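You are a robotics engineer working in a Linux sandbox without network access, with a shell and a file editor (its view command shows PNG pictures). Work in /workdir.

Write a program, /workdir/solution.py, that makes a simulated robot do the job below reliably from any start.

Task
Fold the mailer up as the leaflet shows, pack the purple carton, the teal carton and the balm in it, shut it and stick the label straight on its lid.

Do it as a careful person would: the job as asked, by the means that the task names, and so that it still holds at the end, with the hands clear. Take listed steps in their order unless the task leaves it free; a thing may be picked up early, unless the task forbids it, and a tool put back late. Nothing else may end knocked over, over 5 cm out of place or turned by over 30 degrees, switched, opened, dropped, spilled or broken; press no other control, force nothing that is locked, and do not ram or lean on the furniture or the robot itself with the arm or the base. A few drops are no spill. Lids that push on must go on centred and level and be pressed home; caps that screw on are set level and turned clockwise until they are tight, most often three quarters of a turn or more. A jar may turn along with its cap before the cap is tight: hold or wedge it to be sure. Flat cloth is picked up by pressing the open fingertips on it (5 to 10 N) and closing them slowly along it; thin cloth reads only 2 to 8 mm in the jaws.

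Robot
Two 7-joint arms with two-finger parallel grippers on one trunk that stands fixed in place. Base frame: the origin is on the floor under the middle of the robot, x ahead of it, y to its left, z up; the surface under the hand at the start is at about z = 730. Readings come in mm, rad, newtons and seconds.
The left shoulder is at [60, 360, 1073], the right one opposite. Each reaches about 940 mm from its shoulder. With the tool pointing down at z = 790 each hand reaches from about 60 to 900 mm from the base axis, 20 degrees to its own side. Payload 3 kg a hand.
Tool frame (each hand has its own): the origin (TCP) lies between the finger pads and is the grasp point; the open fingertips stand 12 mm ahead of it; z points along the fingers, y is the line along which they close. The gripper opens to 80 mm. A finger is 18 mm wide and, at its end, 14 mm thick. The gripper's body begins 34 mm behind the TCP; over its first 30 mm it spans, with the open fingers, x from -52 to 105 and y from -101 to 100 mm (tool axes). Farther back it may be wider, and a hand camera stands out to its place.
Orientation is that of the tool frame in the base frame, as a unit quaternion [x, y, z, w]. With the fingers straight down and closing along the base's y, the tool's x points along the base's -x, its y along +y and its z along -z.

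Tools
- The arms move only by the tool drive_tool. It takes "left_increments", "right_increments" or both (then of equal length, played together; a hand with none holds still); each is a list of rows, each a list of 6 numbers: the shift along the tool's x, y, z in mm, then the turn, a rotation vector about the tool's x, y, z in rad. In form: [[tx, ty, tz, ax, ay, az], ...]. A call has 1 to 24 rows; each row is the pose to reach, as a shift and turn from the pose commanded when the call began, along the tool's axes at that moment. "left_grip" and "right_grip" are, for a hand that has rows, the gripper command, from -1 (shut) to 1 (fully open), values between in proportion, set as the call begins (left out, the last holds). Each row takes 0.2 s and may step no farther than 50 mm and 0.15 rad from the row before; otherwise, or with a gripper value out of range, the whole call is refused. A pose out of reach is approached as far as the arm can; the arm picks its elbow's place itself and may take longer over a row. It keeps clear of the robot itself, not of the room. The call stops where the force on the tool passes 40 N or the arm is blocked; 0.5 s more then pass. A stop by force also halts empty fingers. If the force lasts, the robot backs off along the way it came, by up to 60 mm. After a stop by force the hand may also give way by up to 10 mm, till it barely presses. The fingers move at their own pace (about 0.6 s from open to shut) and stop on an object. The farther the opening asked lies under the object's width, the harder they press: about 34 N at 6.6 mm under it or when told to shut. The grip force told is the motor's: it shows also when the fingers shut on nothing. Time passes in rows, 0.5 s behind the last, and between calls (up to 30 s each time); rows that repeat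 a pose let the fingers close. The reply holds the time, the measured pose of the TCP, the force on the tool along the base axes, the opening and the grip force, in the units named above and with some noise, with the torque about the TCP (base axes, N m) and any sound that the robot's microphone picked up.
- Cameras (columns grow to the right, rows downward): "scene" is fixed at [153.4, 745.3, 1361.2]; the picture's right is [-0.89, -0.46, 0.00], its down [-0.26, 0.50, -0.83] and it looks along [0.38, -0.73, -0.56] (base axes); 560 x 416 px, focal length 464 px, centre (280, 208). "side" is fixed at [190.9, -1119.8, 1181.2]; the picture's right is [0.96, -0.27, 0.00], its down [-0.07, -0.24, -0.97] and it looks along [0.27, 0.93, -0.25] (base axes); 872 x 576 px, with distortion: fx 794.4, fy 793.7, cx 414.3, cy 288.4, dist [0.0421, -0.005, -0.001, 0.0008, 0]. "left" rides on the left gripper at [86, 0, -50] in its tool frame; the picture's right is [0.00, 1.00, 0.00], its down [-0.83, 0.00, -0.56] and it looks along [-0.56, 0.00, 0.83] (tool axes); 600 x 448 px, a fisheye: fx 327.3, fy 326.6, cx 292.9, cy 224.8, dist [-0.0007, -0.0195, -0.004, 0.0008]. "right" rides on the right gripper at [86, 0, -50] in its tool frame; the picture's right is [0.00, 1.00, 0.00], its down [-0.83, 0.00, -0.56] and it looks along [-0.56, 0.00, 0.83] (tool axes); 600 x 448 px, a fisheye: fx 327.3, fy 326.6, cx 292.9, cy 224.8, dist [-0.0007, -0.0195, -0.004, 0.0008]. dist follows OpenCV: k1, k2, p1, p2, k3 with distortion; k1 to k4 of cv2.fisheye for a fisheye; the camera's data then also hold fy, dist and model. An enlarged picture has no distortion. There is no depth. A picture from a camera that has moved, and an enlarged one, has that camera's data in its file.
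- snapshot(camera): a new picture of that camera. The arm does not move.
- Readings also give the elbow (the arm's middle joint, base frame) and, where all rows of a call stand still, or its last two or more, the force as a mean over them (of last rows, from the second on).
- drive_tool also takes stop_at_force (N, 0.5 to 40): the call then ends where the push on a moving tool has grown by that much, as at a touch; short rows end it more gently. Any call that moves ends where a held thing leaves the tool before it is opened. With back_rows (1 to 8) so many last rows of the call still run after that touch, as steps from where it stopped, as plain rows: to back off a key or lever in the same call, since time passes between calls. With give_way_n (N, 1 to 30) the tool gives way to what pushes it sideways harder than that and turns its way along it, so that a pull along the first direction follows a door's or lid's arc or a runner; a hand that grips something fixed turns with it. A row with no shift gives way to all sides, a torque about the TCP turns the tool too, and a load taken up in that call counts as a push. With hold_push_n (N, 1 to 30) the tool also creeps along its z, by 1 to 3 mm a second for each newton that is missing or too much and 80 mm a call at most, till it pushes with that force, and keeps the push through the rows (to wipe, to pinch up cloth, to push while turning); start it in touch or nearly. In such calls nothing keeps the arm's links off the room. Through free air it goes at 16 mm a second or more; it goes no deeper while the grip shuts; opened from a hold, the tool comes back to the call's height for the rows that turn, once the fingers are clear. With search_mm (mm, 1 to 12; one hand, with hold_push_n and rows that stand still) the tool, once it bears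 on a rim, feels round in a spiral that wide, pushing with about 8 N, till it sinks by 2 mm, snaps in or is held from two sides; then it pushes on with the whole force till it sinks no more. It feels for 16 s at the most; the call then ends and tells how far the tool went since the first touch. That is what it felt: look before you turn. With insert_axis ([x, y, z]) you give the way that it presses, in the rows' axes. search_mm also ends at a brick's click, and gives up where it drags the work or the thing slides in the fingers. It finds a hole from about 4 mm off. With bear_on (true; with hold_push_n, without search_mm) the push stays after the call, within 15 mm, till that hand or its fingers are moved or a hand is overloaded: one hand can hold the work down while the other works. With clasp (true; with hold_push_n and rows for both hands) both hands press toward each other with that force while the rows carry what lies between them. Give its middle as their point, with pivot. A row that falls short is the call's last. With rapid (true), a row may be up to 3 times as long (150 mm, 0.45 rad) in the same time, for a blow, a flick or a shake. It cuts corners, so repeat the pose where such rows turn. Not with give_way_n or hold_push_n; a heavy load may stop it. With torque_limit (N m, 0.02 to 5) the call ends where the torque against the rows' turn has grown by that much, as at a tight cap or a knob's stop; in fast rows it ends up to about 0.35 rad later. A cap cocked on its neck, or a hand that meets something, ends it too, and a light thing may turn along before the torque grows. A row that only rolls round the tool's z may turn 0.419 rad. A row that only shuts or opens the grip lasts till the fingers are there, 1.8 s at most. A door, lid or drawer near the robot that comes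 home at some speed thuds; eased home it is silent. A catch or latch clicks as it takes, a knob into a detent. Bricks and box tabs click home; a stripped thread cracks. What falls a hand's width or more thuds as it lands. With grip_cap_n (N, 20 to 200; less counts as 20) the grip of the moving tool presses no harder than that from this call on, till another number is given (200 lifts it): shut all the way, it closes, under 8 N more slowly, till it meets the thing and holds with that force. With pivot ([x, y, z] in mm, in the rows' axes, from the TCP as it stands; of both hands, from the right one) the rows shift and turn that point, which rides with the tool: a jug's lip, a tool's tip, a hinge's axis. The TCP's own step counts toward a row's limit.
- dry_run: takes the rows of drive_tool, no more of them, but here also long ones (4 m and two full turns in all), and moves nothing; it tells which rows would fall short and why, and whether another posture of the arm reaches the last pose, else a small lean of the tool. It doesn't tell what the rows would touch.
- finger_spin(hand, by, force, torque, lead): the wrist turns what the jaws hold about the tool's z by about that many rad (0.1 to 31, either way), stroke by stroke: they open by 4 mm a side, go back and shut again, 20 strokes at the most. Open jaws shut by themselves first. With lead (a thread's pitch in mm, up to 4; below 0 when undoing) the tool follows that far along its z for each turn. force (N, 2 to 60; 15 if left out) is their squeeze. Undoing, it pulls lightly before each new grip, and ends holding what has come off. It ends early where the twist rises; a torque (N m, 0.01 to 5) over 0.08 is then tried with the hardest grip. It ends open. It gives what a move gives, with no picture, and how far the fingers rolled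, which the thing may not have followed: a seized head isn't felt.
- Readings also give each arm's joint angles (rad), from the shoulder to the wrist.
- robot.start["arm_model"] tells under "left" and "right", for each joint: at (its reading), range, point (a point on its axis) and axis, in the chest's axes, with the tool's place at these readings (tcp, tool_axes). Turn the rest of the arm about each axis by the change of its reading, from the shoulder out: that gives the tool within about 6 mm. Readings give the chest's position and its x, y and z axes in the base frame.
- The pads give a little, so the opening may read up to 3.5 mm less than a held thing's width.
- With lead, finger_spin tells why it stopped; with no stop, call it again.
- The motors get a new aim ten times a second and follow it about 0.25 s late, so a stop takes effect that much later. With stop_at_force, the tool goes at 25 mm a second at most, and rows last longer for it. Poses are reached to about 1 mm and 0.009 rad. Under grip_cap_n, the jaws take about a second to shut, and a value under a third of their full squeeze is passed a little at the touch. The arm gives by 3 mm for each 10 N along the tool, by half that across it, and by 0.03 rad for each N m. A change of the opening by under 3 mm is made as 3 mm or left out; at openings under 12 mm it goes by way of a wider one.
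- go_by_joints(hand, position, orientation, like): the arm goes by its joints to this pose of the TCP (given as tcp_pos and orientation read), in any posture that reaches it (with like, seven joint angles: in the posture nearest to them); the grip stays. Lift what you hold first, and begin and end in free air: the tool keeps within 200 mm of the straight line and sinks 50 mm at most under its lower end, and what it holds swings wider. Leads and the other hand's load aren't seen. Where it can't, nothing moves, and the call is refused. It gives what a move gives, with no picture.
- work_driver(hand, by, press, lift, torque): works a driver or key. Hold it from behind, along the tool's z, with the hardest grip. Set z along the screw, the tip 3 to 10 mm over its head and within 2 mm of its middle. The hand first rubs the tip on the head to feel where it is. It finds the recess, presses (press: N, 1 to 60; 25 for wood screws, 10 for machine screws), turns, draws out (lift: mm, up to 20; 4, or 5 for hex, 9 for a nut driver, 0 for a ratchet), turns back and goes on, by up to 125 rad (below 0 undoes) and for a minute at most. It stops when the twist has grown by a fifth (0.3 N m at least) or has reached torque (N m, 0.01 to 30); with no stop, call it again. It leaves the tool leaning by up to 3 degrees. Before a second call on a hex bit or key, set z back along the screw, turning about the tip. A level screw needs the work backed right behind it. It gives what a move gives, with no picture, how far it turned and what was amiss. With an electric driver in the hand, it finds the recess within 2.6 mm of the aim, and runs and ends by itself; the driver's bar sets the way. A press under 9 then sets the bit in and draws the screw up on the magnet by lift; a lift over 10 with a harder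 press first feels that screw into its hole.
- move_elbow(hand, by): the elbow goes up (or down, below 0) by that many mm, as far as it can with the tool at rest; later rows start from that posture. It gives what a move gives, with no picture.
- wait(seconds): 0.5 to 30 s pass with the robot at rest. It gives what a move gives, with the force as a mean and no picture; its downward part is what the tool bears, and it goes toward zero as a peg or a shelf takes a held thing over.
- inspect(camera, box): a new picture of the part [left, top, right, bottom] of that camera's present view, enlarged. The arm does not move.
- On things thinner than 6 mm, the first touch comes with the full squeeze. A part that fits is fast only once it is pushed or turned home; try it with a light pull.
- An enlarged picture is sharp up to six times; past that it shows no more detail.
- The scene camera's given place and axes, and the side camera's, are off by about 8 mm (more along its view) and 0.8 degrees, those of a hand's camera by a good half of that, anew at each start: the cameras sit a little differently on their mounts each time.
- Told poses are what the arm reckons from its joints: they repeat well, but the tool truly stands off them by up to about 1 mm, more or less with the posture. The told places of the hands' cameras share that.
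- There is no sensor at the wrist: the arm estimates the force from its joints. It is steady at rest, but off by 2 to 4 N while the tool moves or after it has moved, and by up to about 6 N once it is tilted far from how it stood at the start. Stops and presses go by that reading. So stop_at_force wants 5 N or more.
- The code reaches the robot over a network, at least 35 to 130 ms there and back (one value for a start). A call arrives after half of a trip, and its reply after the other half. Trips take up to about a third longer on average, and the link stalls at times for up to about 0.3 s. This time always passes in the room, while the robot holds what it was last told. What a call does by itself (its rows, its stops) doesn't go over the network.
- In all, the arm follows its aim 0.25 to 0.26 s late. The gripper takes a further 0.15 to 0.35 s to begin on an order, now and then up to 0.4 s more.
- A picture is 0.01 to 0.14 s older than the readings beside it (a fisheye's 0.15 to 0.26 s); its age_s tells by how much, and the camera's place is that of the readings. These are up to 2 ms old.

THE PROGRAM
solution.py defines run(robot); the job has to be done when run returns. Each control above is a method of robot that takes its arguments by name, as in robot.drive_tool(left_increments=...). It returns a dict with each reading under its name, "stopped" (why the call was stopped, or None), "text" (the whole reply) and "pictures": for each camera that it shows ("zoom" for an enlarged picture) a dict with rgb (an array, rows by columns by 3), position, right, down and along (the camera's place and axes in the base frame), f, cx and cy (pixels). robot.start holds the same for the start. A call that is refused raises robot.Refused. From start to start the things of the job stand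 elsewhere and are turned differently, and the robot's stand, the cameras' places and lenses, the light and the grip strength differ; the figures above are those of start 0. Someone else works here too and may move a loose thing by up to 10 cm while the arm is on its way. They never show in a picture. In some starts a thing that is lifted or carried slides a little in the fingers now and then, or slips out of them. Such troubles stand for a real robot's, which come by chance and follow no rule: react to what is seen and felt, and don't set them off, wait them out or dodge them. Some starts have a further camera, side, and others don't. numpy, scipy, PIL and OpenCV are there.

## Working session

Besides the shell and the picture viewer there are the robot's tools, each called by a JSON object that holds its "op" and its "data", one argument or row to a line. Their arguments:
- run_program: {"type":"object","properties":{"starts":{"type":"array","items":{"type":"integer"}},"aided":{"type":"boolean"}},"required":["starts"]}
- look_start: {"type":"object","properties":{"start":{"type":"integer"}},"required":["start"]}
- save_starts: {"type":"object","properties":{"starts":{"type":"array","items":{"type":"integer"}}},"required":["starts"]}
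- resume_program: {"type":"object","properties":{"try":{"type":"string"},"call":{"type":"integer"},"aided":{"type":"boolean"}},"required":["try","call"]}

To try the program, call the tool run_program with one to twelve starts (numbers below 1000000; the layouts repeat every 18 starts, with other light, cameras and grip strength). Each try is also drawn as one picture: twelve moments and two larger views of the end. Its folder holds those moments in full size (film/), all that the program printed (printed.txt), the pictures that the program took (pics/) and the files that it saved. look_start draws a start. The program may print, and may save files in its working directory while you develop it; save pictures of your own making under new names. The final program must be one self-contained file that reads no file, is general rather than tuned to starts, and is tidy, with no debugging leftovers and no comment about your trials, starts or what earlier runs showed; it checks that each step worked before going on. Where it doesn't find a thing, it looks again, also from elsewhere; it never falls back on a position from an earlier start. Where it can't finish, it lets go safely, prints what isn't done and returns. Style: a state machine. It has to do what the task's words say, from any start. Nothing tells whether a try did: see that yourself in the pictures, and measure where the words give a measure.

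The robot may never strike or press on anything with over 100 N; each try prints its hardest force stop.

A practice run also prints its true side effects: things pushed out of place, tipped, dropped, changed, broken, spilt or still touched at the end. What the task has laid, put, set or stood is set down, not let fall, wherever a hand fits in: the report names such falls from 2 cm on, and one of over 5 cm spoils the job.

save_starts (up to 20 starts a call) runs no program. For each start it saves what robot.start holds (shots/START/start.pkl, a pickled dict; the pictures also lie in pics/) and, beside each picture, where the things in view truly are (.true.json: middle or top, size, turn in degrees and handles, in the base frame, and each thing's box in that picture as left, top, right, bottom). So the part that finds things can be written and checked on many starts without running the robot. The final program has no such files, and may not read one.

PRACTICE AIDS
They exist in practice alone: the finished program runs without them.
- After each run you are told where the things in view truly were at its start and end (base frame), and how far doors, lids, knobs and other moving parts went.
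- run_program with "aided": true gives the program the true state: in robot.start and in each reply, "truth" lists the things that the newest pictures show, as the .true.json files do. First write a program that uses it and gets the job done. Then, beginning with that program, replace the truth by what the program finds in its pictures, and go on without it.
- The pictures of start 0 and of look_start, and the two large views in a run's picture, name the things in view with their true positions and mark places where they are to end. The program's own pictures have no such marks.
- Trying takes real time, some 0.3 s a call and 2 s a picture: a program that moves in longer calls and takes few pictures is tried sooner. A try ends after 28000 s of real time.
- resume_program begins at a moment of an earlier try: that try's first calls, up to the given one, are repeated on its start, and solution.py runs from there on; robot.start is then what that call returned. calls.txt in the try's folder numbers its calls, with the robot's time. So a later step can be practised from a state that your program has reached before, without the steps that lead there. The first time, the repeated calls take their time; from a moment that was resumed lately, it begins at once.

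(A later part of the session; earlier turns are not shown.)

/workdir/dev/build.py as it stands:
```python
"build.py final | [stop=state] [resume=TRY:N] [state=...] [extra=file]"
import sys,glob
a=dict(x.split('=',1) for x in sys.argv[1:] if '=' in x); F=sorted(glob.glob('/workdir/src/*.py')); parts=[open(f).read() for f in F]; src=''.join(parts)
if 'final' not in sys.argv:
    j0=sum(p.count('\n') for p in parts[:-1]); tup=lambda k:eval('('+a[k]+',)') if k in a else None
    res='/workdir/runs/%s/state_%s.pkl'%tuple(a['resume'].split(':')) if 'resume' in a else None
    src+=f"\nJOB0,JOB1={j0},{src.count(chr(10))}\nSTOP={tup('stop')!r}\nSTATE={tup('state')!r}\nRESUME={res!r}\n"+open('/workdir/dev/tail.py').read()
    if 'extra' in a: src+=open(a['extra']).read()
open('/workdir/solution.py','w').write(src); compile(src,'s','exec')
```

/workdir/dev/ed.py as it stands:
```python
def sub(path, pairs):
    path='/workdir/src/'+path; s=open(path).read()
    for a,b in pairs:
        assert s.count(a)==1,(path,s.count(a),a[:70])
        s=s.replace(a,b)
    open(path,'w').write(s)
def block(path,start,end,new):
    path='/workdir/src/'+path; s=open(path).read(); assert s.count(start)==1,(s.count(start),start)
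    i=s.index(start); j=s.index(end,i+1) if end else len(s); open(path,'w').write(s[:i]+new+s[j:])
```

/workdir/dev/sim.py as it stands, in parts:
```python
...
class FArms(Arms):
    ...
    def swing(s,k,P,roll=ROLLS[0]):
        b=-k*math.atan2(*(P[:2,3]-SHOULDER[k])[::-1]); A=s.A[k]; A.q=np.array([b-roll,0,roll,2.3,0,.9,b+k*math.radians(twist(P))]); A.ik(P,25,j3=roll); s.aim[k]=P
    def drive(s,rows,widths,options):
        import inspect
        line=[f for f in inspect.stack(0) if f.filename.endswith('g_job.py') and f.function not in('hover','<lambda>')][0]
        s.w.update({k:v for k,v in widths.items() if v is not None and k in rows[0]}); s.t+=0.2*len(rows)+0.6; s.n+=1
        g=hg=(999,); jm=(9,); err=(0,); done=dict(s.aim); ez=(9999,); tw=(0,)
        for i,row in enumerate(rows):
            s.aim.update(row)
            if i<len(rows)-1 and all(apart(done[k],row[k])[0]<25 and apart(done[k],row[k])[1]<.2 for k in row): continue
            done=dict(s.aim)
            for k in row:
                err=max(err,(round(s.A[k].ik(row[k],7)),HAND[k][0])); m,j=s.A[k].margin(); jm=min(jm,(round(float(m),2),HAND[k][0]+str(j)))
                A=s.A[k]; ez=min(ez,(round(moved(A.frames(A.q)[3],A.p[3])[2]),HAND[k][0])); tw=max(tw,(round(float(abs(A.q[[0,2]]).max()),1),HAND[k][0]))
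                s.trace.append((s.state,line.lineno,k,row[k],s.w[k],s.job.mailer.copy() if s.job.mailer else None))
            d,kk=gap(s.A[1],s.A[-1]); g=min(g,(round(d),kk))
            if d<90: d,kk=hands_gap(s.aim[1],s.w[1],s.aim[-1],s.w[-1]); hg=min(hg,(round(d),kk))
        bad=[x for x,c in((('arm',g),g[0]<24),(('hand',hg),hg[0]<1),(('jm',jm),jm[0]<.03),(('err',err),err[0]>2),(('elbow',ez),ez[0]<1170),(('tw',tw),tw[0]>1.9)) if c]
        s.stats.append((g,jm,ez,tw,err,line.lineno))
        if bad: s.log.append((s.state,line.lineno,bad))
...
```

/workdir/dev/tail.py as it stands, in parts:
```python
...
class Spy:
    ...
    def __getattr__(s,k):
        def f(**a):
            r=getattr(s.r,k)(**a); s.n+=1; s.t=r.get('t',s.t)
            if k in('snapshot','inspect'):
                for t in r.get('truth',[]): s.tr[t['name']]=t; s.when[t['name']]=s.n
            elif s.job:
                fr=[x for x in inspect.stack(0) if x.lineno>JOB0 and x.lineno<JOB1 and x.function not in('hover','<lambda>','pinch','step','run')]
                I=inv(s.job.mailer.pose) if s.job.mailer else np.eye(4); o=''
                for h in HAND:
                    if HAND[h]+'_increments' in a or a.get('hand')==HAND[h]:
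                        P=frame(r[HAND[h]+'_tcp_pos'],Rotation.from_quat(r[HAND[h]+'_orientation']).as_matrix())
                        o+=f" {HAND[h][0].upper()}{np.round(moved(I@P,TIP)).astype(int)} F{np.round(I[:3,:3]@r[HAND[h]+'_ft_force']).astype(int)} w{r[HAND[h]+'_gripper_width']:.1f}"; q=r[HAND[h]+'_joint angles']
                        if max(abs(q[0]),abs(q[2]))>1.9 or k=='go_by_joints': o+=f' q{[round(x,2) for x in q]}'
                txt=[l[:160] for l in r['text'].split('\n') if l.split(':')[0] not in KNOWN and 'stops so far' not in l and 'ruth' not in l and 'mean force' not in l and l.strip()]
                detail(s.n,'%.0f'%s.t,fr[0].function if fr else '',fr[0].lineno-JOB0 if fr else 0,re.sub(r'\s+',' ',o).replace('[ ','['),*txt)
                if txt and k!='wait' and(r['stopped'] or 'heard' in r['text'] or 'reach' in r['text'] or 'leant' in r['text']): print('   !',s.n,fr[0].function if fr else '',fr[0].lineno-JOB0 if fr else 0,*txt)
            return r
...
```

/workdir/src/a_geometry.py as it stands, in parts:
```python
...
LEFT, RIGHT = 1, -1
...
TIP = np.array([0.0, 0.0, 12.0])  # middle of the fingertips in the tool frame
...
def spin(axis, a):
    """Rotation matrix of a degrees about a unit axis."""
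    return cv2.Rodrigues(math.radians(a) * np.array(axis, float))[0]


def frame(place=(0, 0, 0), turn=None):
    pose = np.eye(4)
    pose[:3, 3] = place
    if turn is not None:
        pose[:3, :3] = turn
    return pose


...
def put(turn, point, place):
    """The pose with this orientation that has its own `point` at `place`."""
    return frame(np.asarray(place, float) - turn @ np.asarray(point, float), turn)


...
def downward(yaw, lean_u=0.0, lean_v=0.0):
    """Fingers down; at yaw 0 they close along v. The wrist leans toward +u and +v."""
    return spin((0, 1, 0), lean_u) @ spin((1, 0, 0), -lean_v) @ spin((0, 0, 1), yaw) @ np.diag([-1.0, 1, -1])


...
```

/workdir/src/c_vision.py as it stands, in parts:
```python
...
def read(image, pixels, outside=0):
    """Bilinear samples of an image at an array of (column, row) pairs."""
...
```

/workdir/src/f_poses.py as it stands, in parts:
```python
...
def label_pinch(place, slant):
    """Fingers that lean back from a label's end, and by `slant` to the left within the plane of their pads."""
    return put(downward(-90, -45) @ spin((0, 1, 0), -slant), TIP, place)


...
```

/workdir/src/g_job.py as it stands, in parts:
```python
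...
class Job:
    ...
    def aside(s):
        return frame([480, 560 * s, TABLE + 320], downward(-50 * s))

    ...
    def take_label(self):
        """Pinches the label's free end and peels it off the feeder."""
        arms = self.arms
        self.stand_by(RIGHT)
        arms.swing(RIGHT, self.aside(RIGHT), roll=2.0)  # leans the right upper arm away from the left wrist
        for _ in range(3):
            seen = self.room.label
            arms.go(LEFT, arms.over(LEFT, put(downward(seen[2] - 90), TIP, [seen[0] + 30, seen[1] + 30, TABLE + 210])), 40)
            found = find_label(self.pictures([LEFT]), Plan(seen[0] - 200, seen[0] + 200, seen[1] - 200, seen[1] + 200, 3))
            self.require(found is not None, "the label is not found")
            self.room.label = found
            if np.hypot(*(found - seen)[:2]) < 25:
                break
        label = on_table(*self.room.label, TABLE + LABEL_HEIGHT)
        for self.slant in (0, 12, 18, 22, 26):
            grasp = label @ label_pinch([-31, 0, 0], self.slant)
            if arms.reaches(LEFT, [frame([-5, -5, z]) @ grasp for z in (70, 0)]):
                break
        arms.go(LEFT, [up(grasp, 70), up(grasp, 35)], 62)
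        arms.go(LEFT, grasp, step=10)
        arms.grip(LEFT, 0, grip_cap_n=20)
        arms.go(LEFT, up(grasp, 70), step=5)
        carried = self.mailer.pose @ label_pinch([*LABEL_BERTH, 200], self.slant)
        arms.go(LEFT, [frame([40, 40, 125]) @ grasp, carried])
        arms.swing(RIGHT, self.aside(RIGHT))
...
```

{"op": "run_program", "data": {
  "starts": [0],
  "aided": true
}}

```text
start 0: the program ran to its end; ended at 15 s after 8 calls; force stops 0; side effects: none; picture: runs/095_start0/film.png
truly, at the start (base frame, mm): mailer middle [529.0, 147.0, 731.0], turned -106.0 degrees; purple carton middle [774.0, -134.0, 749.0], turned -12.0 degrees; mailer inside top [533.0, 146.0, 733.0], turned -106.0 degrees; teal carton middle [760.0, -189.0, 749.0], turned -15.0 degrees; balm middle [746.0, -244.0, 747.0], turned -18.0 degrees; label middle [410.0, -187.0, 805.0], turned -76.0 degrees; label feeder middle [447.0, -178.0, 767.0], turned -76.0 degrees; swatch stick middle [624.0, -368.0, 748.0], turned 89.0 degrees; swatch stick middle [658.0, -368.0, 748.0], turned 90.0 degrees; mailer front wall middle [440.0, 173.0, 731.0], turned to 0.0 degrees (shut 90.0, open 0.0); swatch stick middle [691.0, -368.0, 748.0], turned 91.0 degrees; mailer back wall middle [618.0, 121.0, 731.0], turned to -0.0 degrees (shut 90.0, open 0.0); mailer left outer wall middle [565.0, 272.0, 731.0], turned to 0.0 degrees (shut 90.0, open 0.0); mailer right outer wall middle [492.0, 23.0, 731.0], turned to 0.0 degrees (shut 90.0, open 0.0); mailer left front ear middle [475.0, 291.0, 731.0], turned to -0.0 degrees (shut 90.0, open 0.0); mailer right front ear middle [406.0, 56.0, 731.0], turned to -0.0 degrees (shut 90.0, open 0.0)
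truly, at the end (base frame, mm): mailer middle [529.0, 147.0, 731.0], turned -106.0 degrees; purple carton middle [774.0, -134.0, 749.0], turned -12.0 degrees; mailer inside top [533.0, 146.0, 733.0], turned -106.0 degrees; teal carton middle [760.0, -189.0, 749.0], turned -15.0 degrees; balm middle [746.0, -244.0, 747.0], turned -18.0 degrees; label middle [410.0, -187.0, 805.0], turned -76.0 degrees; label feeder middle [447.0, -178.0, 767.0], turned -76.0 degrees; mailer right inner wall middle [473.0, -44.0, 731.0], turned to 0.0 degrees (shut 90.0, open 0.0); mailer right wall top middle [483.0, -11.0, 731.0], turned to 0.0 degrees (shut 90.0, open 0.0); mailer right front ear middle [406.0, 56.0, 731.0], turned to -0.0 degrees (shut 90.0, open 0.0); fan stand middle [675.0, -585.0, 762.0], turned -90.0 degrees; mailer right outer wall middle [492.0, 23.0, 731.0], turned to 0.0 degrees (shut 90.0, open 0.0); swatch stick middle [624.0, -368.0, 748.0], turned 89.0 degrees; swatch stick middle [658.0, -368.0, 748.0], turned 90.0 degrees; mailer right back ear middle [583.0, 4.0, 731.0], turned to 0.0 degrees (shut 90.0, open 0.0); swatch stick middle [621.0, -802.0, 748.0], turned -91.0 degrees
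truly, parts that move: mailer front wall turns from 90 (shut) to 0 (open) degrees: 0 at the start, 0 to 0 on the way, 0 at the end; mailer back wall turns from 90 (shut) to 0 (open) degrees: -0 at the start, -0 to -0 on the way, -0 at the end; mailer left outer wall turns from 90 (shut) to 0 (open) degrees: 0 at the start, 0 to 0 on the way, 0 at the end; mailer right outer wall turns from 90 (shut) to 0 (open) degrees: 0 at the start, 0 to 0 on the way, 0 at the end; mailer left front ear turns from 90 (shut) to 0 (open) degrees: -0 at the start, -0 to -0 on the way, -0 at the end; mailer right front ear turns from 90 (shut) to 0 (open) degrees: -0 at the start, -0 to -0 on the way, -0 at the end; mailer left wall top turns from 90 (shut) to 0 (open) degrees: 0 at the start, 0 to 0 on the way, 0 at the end; mailer left back ear turns from 90 (shut) to 0 (open) degrees: 0 at the start, 0 to 0 on the way, 0 at the end
```

```bash
cd /workdir && cat $(ls -d runs/* | tail -1)/log.txt | cut -c1-300
```

```text
[0 0s/0] exp
480 -560 roll 2.0 [-2.33, 0.578, 1.995, 2.339, -0.579, 1.14, -0.873] [15.1, -516.1, 1355.9]
Traceback (most recent call last):
  File "solution.py", line 1848, in run
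    job.run(STATE or (d['state'] if d else ('survey',)))
    ~~~~~~~^^^^^^^^^^^^^^^^^^^^^^^^^^^^^^^^^^^^^^^^^^^^^
  File "solution.py", line 1027, in run
    state, troubled = self.step(state), False
                      ~~~~~~~~~^^^^^^^
  File "solution.py", line 1812, in step
    try: return Job.step(s,state)
                ~~~~~~~~^^^^^^^^^
  File "solution.py", line 1033, in step
    return getattr(self, state[0])(*state[1:])
           ~~~~~~~~~~~~~~~~~~~~~~~^^^^^^^^^^^^
  File "solution.py", line 1877, in exp
    if A.reaches(LEFT,[up(grasp,70),grasp]): break
       ~~~~~~~~~^^^^^^^^^^^^^^^^^^^^^^^^^^^
  File "solution.py", line 831, in reaches
    return "fall short" not in self.robot.dry_run(**self.increments(s, poses))["text"]
                               ~~~~~~~~~~~~~~~~~~^^^^^^^^^^^^^^^^^^^^^^^^^^^^^
  File "solution.py", line 1784, in f
    P=frame(r[HAND[h]+'_tcp_pos'],Rotation.from_quat(r[HAND[h]+'_orientation']).as_matrix())
            ~^^^^^^^^^^^^^^^^^^^^
KeyError: 'left_tcp_pos'

   towel [] []
END [8 14s/16]
```

```bash
cd /workdir && tail -3 runs/095_start0/calls.txt | cut -c1-100; sed -i "s/            elif s.job:/            elif k=='dry_run': detail(s.n,'%.0f'%s.t,'dry',r['text'][:120])\n            elif s.job:/" dev/tail.py && python dev/build.py state="'exp'" extra=/tmp/x.py
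```

```text
6 14.4 s dry_run
7 14.5 s snapshot
8 14.6 s snapshot
```

{"op": "run_program", "data": {
  "starts": [0],
  "aided": true
}}

```text
start 0: the program ran to its end; ended at 61 s after 274 calls; force stops 0; side effects: none; picture: runs/096_start0/film.png
truly, at the start (base frame, mm): mailer middle [529.0, 147.0, 731.0], turned -106.0 degrees; purple carton middle [774.0, -134.0, 749.0], turned -12.0 degrees; mailer inside top [533.0, 146.0, 733.0], turned -106.0 degrees; teal carton middle [760.0, -189.0, 749.0], turned -15.0 degrees; balm middle [746.0, -244.0, 747.0], turned -18.0 degrees; label middle [410.0, -187.0, 805.0], turned -76.0 degrees; label feeder middle [447.0, -178.0, 767.0], turned -76.0 degrees; swatch stick middle [624.0, -368.0, 748.0], turned 89.0 degrees; swatch stick middle [658.0, -368.0, 748.0], turned 90.0 degrees; mailer front wall middle [440.0, 173.0, 731.0], turned to 0.0 degrees (shut 90.0, open 0.0); swatch stick middle [691.0, -368.0, 748.0], turned 91.0 degrees; mailer back wall middle [618.0, 121.0, 731.0], turned to -0.0 degrees (shut 90.0, open 0.0); mailer left outer wall middle [565.0, 272.0, 731.0], turned to 0.0 degrees (shut 90.0, open 0.0); mailer right outer wall middle [492.0, 23.0, 731.0], turned to 0.0 degrees (shut 90.0, open 0.0); mailer left front ear middle [475.0, 291.0, 731.0], turned to -0.0 degrees (shut 90.0, open 0.0); mailer right front ear middle [406.0, 56.0, 731.0], turned to -0.0 degrees (shut 90.0, open 0.0)
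truly, at the end (base frame, mm): mailer middle [529.0, 147.0, 731.0], turned -106.0 degrees; purple carton middle [774.0, -134.0, 749.0], turned -12.0 degrees; mailer inside top [533.0, 146.0, 733.0], turned -106.0 degrees; teal carton middle [760.0, -189.0, 749.0], turned -15.0 degrees; balm middle [746.0, -244.0, 747.0], turned -18.0 degrees; label middle [410.0, -187.0, 805.0], turned -76.0 degrees; label feeder middle [447.0, -178.0, 767.0], turned -76.0 degrees; mailer right inner wall middle [473.0, -44.0, 731.0], turned to 0.0 degrees (shut 90.0, open 0.0); mailer right wall top middle [483.0, -11.0, 731.0], turned to 0.0 degrees (shut 90.0, open 0.0); mailer right outer wall middle [492.0, 23.0, 731.0], turned to 0.0 degrees (shut 90.0, open 0.0); mailer right front ear middle [406.0, 56.0, 731.0], turned to -0.0 degrees (shut 90.0, open 0.0); mailer right back ear middle [583.0, 4.0, 731.0], turned to 0.0 degrees (shut 90.0, open 0.0); fan stand middle [675.0, -585.0, 762.0], turned -90.0 degrees; swatch stick middle [624.0, -368.0, 748.0], turned 89.0 degrees; mailer right lid wing middle [676.0, -11.0, 731.0], turned to 0.0 degrees (shut 90.0, open 0.0); mailer front wall middle [440.0, 173.0, 731.0], turned to 0.0 degrees (shut 90.0, open 0.0)
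truly, parts that move: mailer front wall turns from 90 (shut) to 0 (open) degrees: 0 at the start, 0 to 0 on the way, 0 at the end; mailer back wall turns from 90 (shut) to 0 (open) degrees: -0 at the start, -0 to -0 on the way, -0 at the end; mailer left outer wall turns from 90 (shut) to 0 (open) degrees: 0 at the start, 0 to 0 on the way, 0 at the end; mailer right outer wall turns from 90 (shut) to 0 (open) degrees: 0 at the start, 0 to 0 on the way, 0 at the end; mailer left front ear turns from 90 (shut) to 0 (open) degrees: -0 at the start, -0 to -0 on the way, -0 at the end; mailer right front ear turns from 90 (shut) to 0 (open) degrees: -0 at the start, -0 to -0 on the way, -0 at the end; mailer left wall top turns from 90 (shut) to 0 (open) degrees: 0 at the start, 0 to 0 on the way, 0 at the end; mailer left back ear turns from 90 (shut) to 0 (open) degrees: 0 at the start, 0 to 0 on the way, 0 at the end
```

```bash
cd /workdir && cat $(ls -d runs/* | tail -1)/log.txt | cut -c1-300
```

```text
[0 0s/0] exp
480 -560 roll 2.0 [-2.33, 0.581, 1.995, 2.34, -0.583, 1.138, -0.867] [14.9, -517.0, 1356.1]
    5 lean45,0:phi20 lean45,19:phi18 lean40,19:phi14 lean35,19:phi8 lean30,19:phi0
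    11 lean45,0:phi0 lean45,19:phi0 lean40,19:phi0 lean35,19:phi0 lean30,19:phi0
430 -620 roll 1.8 [-1.824, -0.616, 1.103, 2.377, 0.602, 1.15, -1.957] [169.1, -230.9, 1352.1]
    5 lean45,0:phi20 lean45,19:phi18 lean40,19:phi16 lean35,19:phi14 lean30,19:phi12
    11 lean45,0:phi10 lean45,19:phi6 lean40,19:phi4 lean35,19:phi2 lean30,19:phi0
430 -680 roll 1.7 [-1.953, -0.394, 1.166, 2.278, 0.415, 1.068, -1.904] [164.0, -303.9, 1377.1]
    5 lean45,0:phi20 lean45,19:phi12 lean40,19:phi10 lean35,19:phi8 lean30,19:phi6
    11 lean45,0:phi8 lean45,19:phi4 lean40,19:phi0 lean35,19:phi0 lean30,19:phi0
lay 460 124 -3 fails at 23
lay 460 115 0 fails at 25
lay 460 80 0 fails at 28
lay 450 65 0 fails at 29
lay 460 115 5 fails at 28
   towel [] []
END [274 53s/91]
```

```bash
cd /workdir && cat > /tmp/e.py <<'E'
exec(open('dev/ed.py').read())
sub('f_poses.py',[('''    """Fingers that lean back from a label's end, and by `slant` to the left within the plane of their pads."""
    return put(downward(-90, -45) @ spin((0, 1, 0), -slant), TIP, place)''','''    """Fingers that lean back from a label's end. They turn and shift to the left by `slant` degrees and mm."""
    return put(downward(-90, -45) @ spin((0, 1, 0), -slant), TIP, np.add(place, (0, slant, 0)))''')])
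sub('g_job.py',[("""        arms.swing(RIGHT, self.aside(RIGHT), roll=2.0)  # leans the right upper arm away from the left wrist
""","""        arms.swing(RIGHT, frame([-80, -240, 0]) @ self.aside(RIGHT), roll=1.2)  # its shoulder gives the left wrist room
"""),("for self.slant in (0, 12, 18, 22, 26):","for self.slant in (0, 8, 14, 17, 20):"),("frame([-5, -5, z]) @ grasp","frame([-4, -4, z]) @ grasp")])
E
python /tmp/e.py && python dev/build.py && sed -i 's/^SL=22/SL=14/' dev/sim.py && python dev/sim.py 5
```

```text
== 5 [(355, 130), (455, 95), (470, 100), (470, 100), (460, 115)] t=670 calls=295
   fold_ears 1 405 jm(0.0,l7) err(22,l)
   fold_ears 1 161 jm(0.0,l7) err(3,l)
   shut_lid 653 elbow(1160,r)
   shut_lid 654 elbow(1169,r)
```

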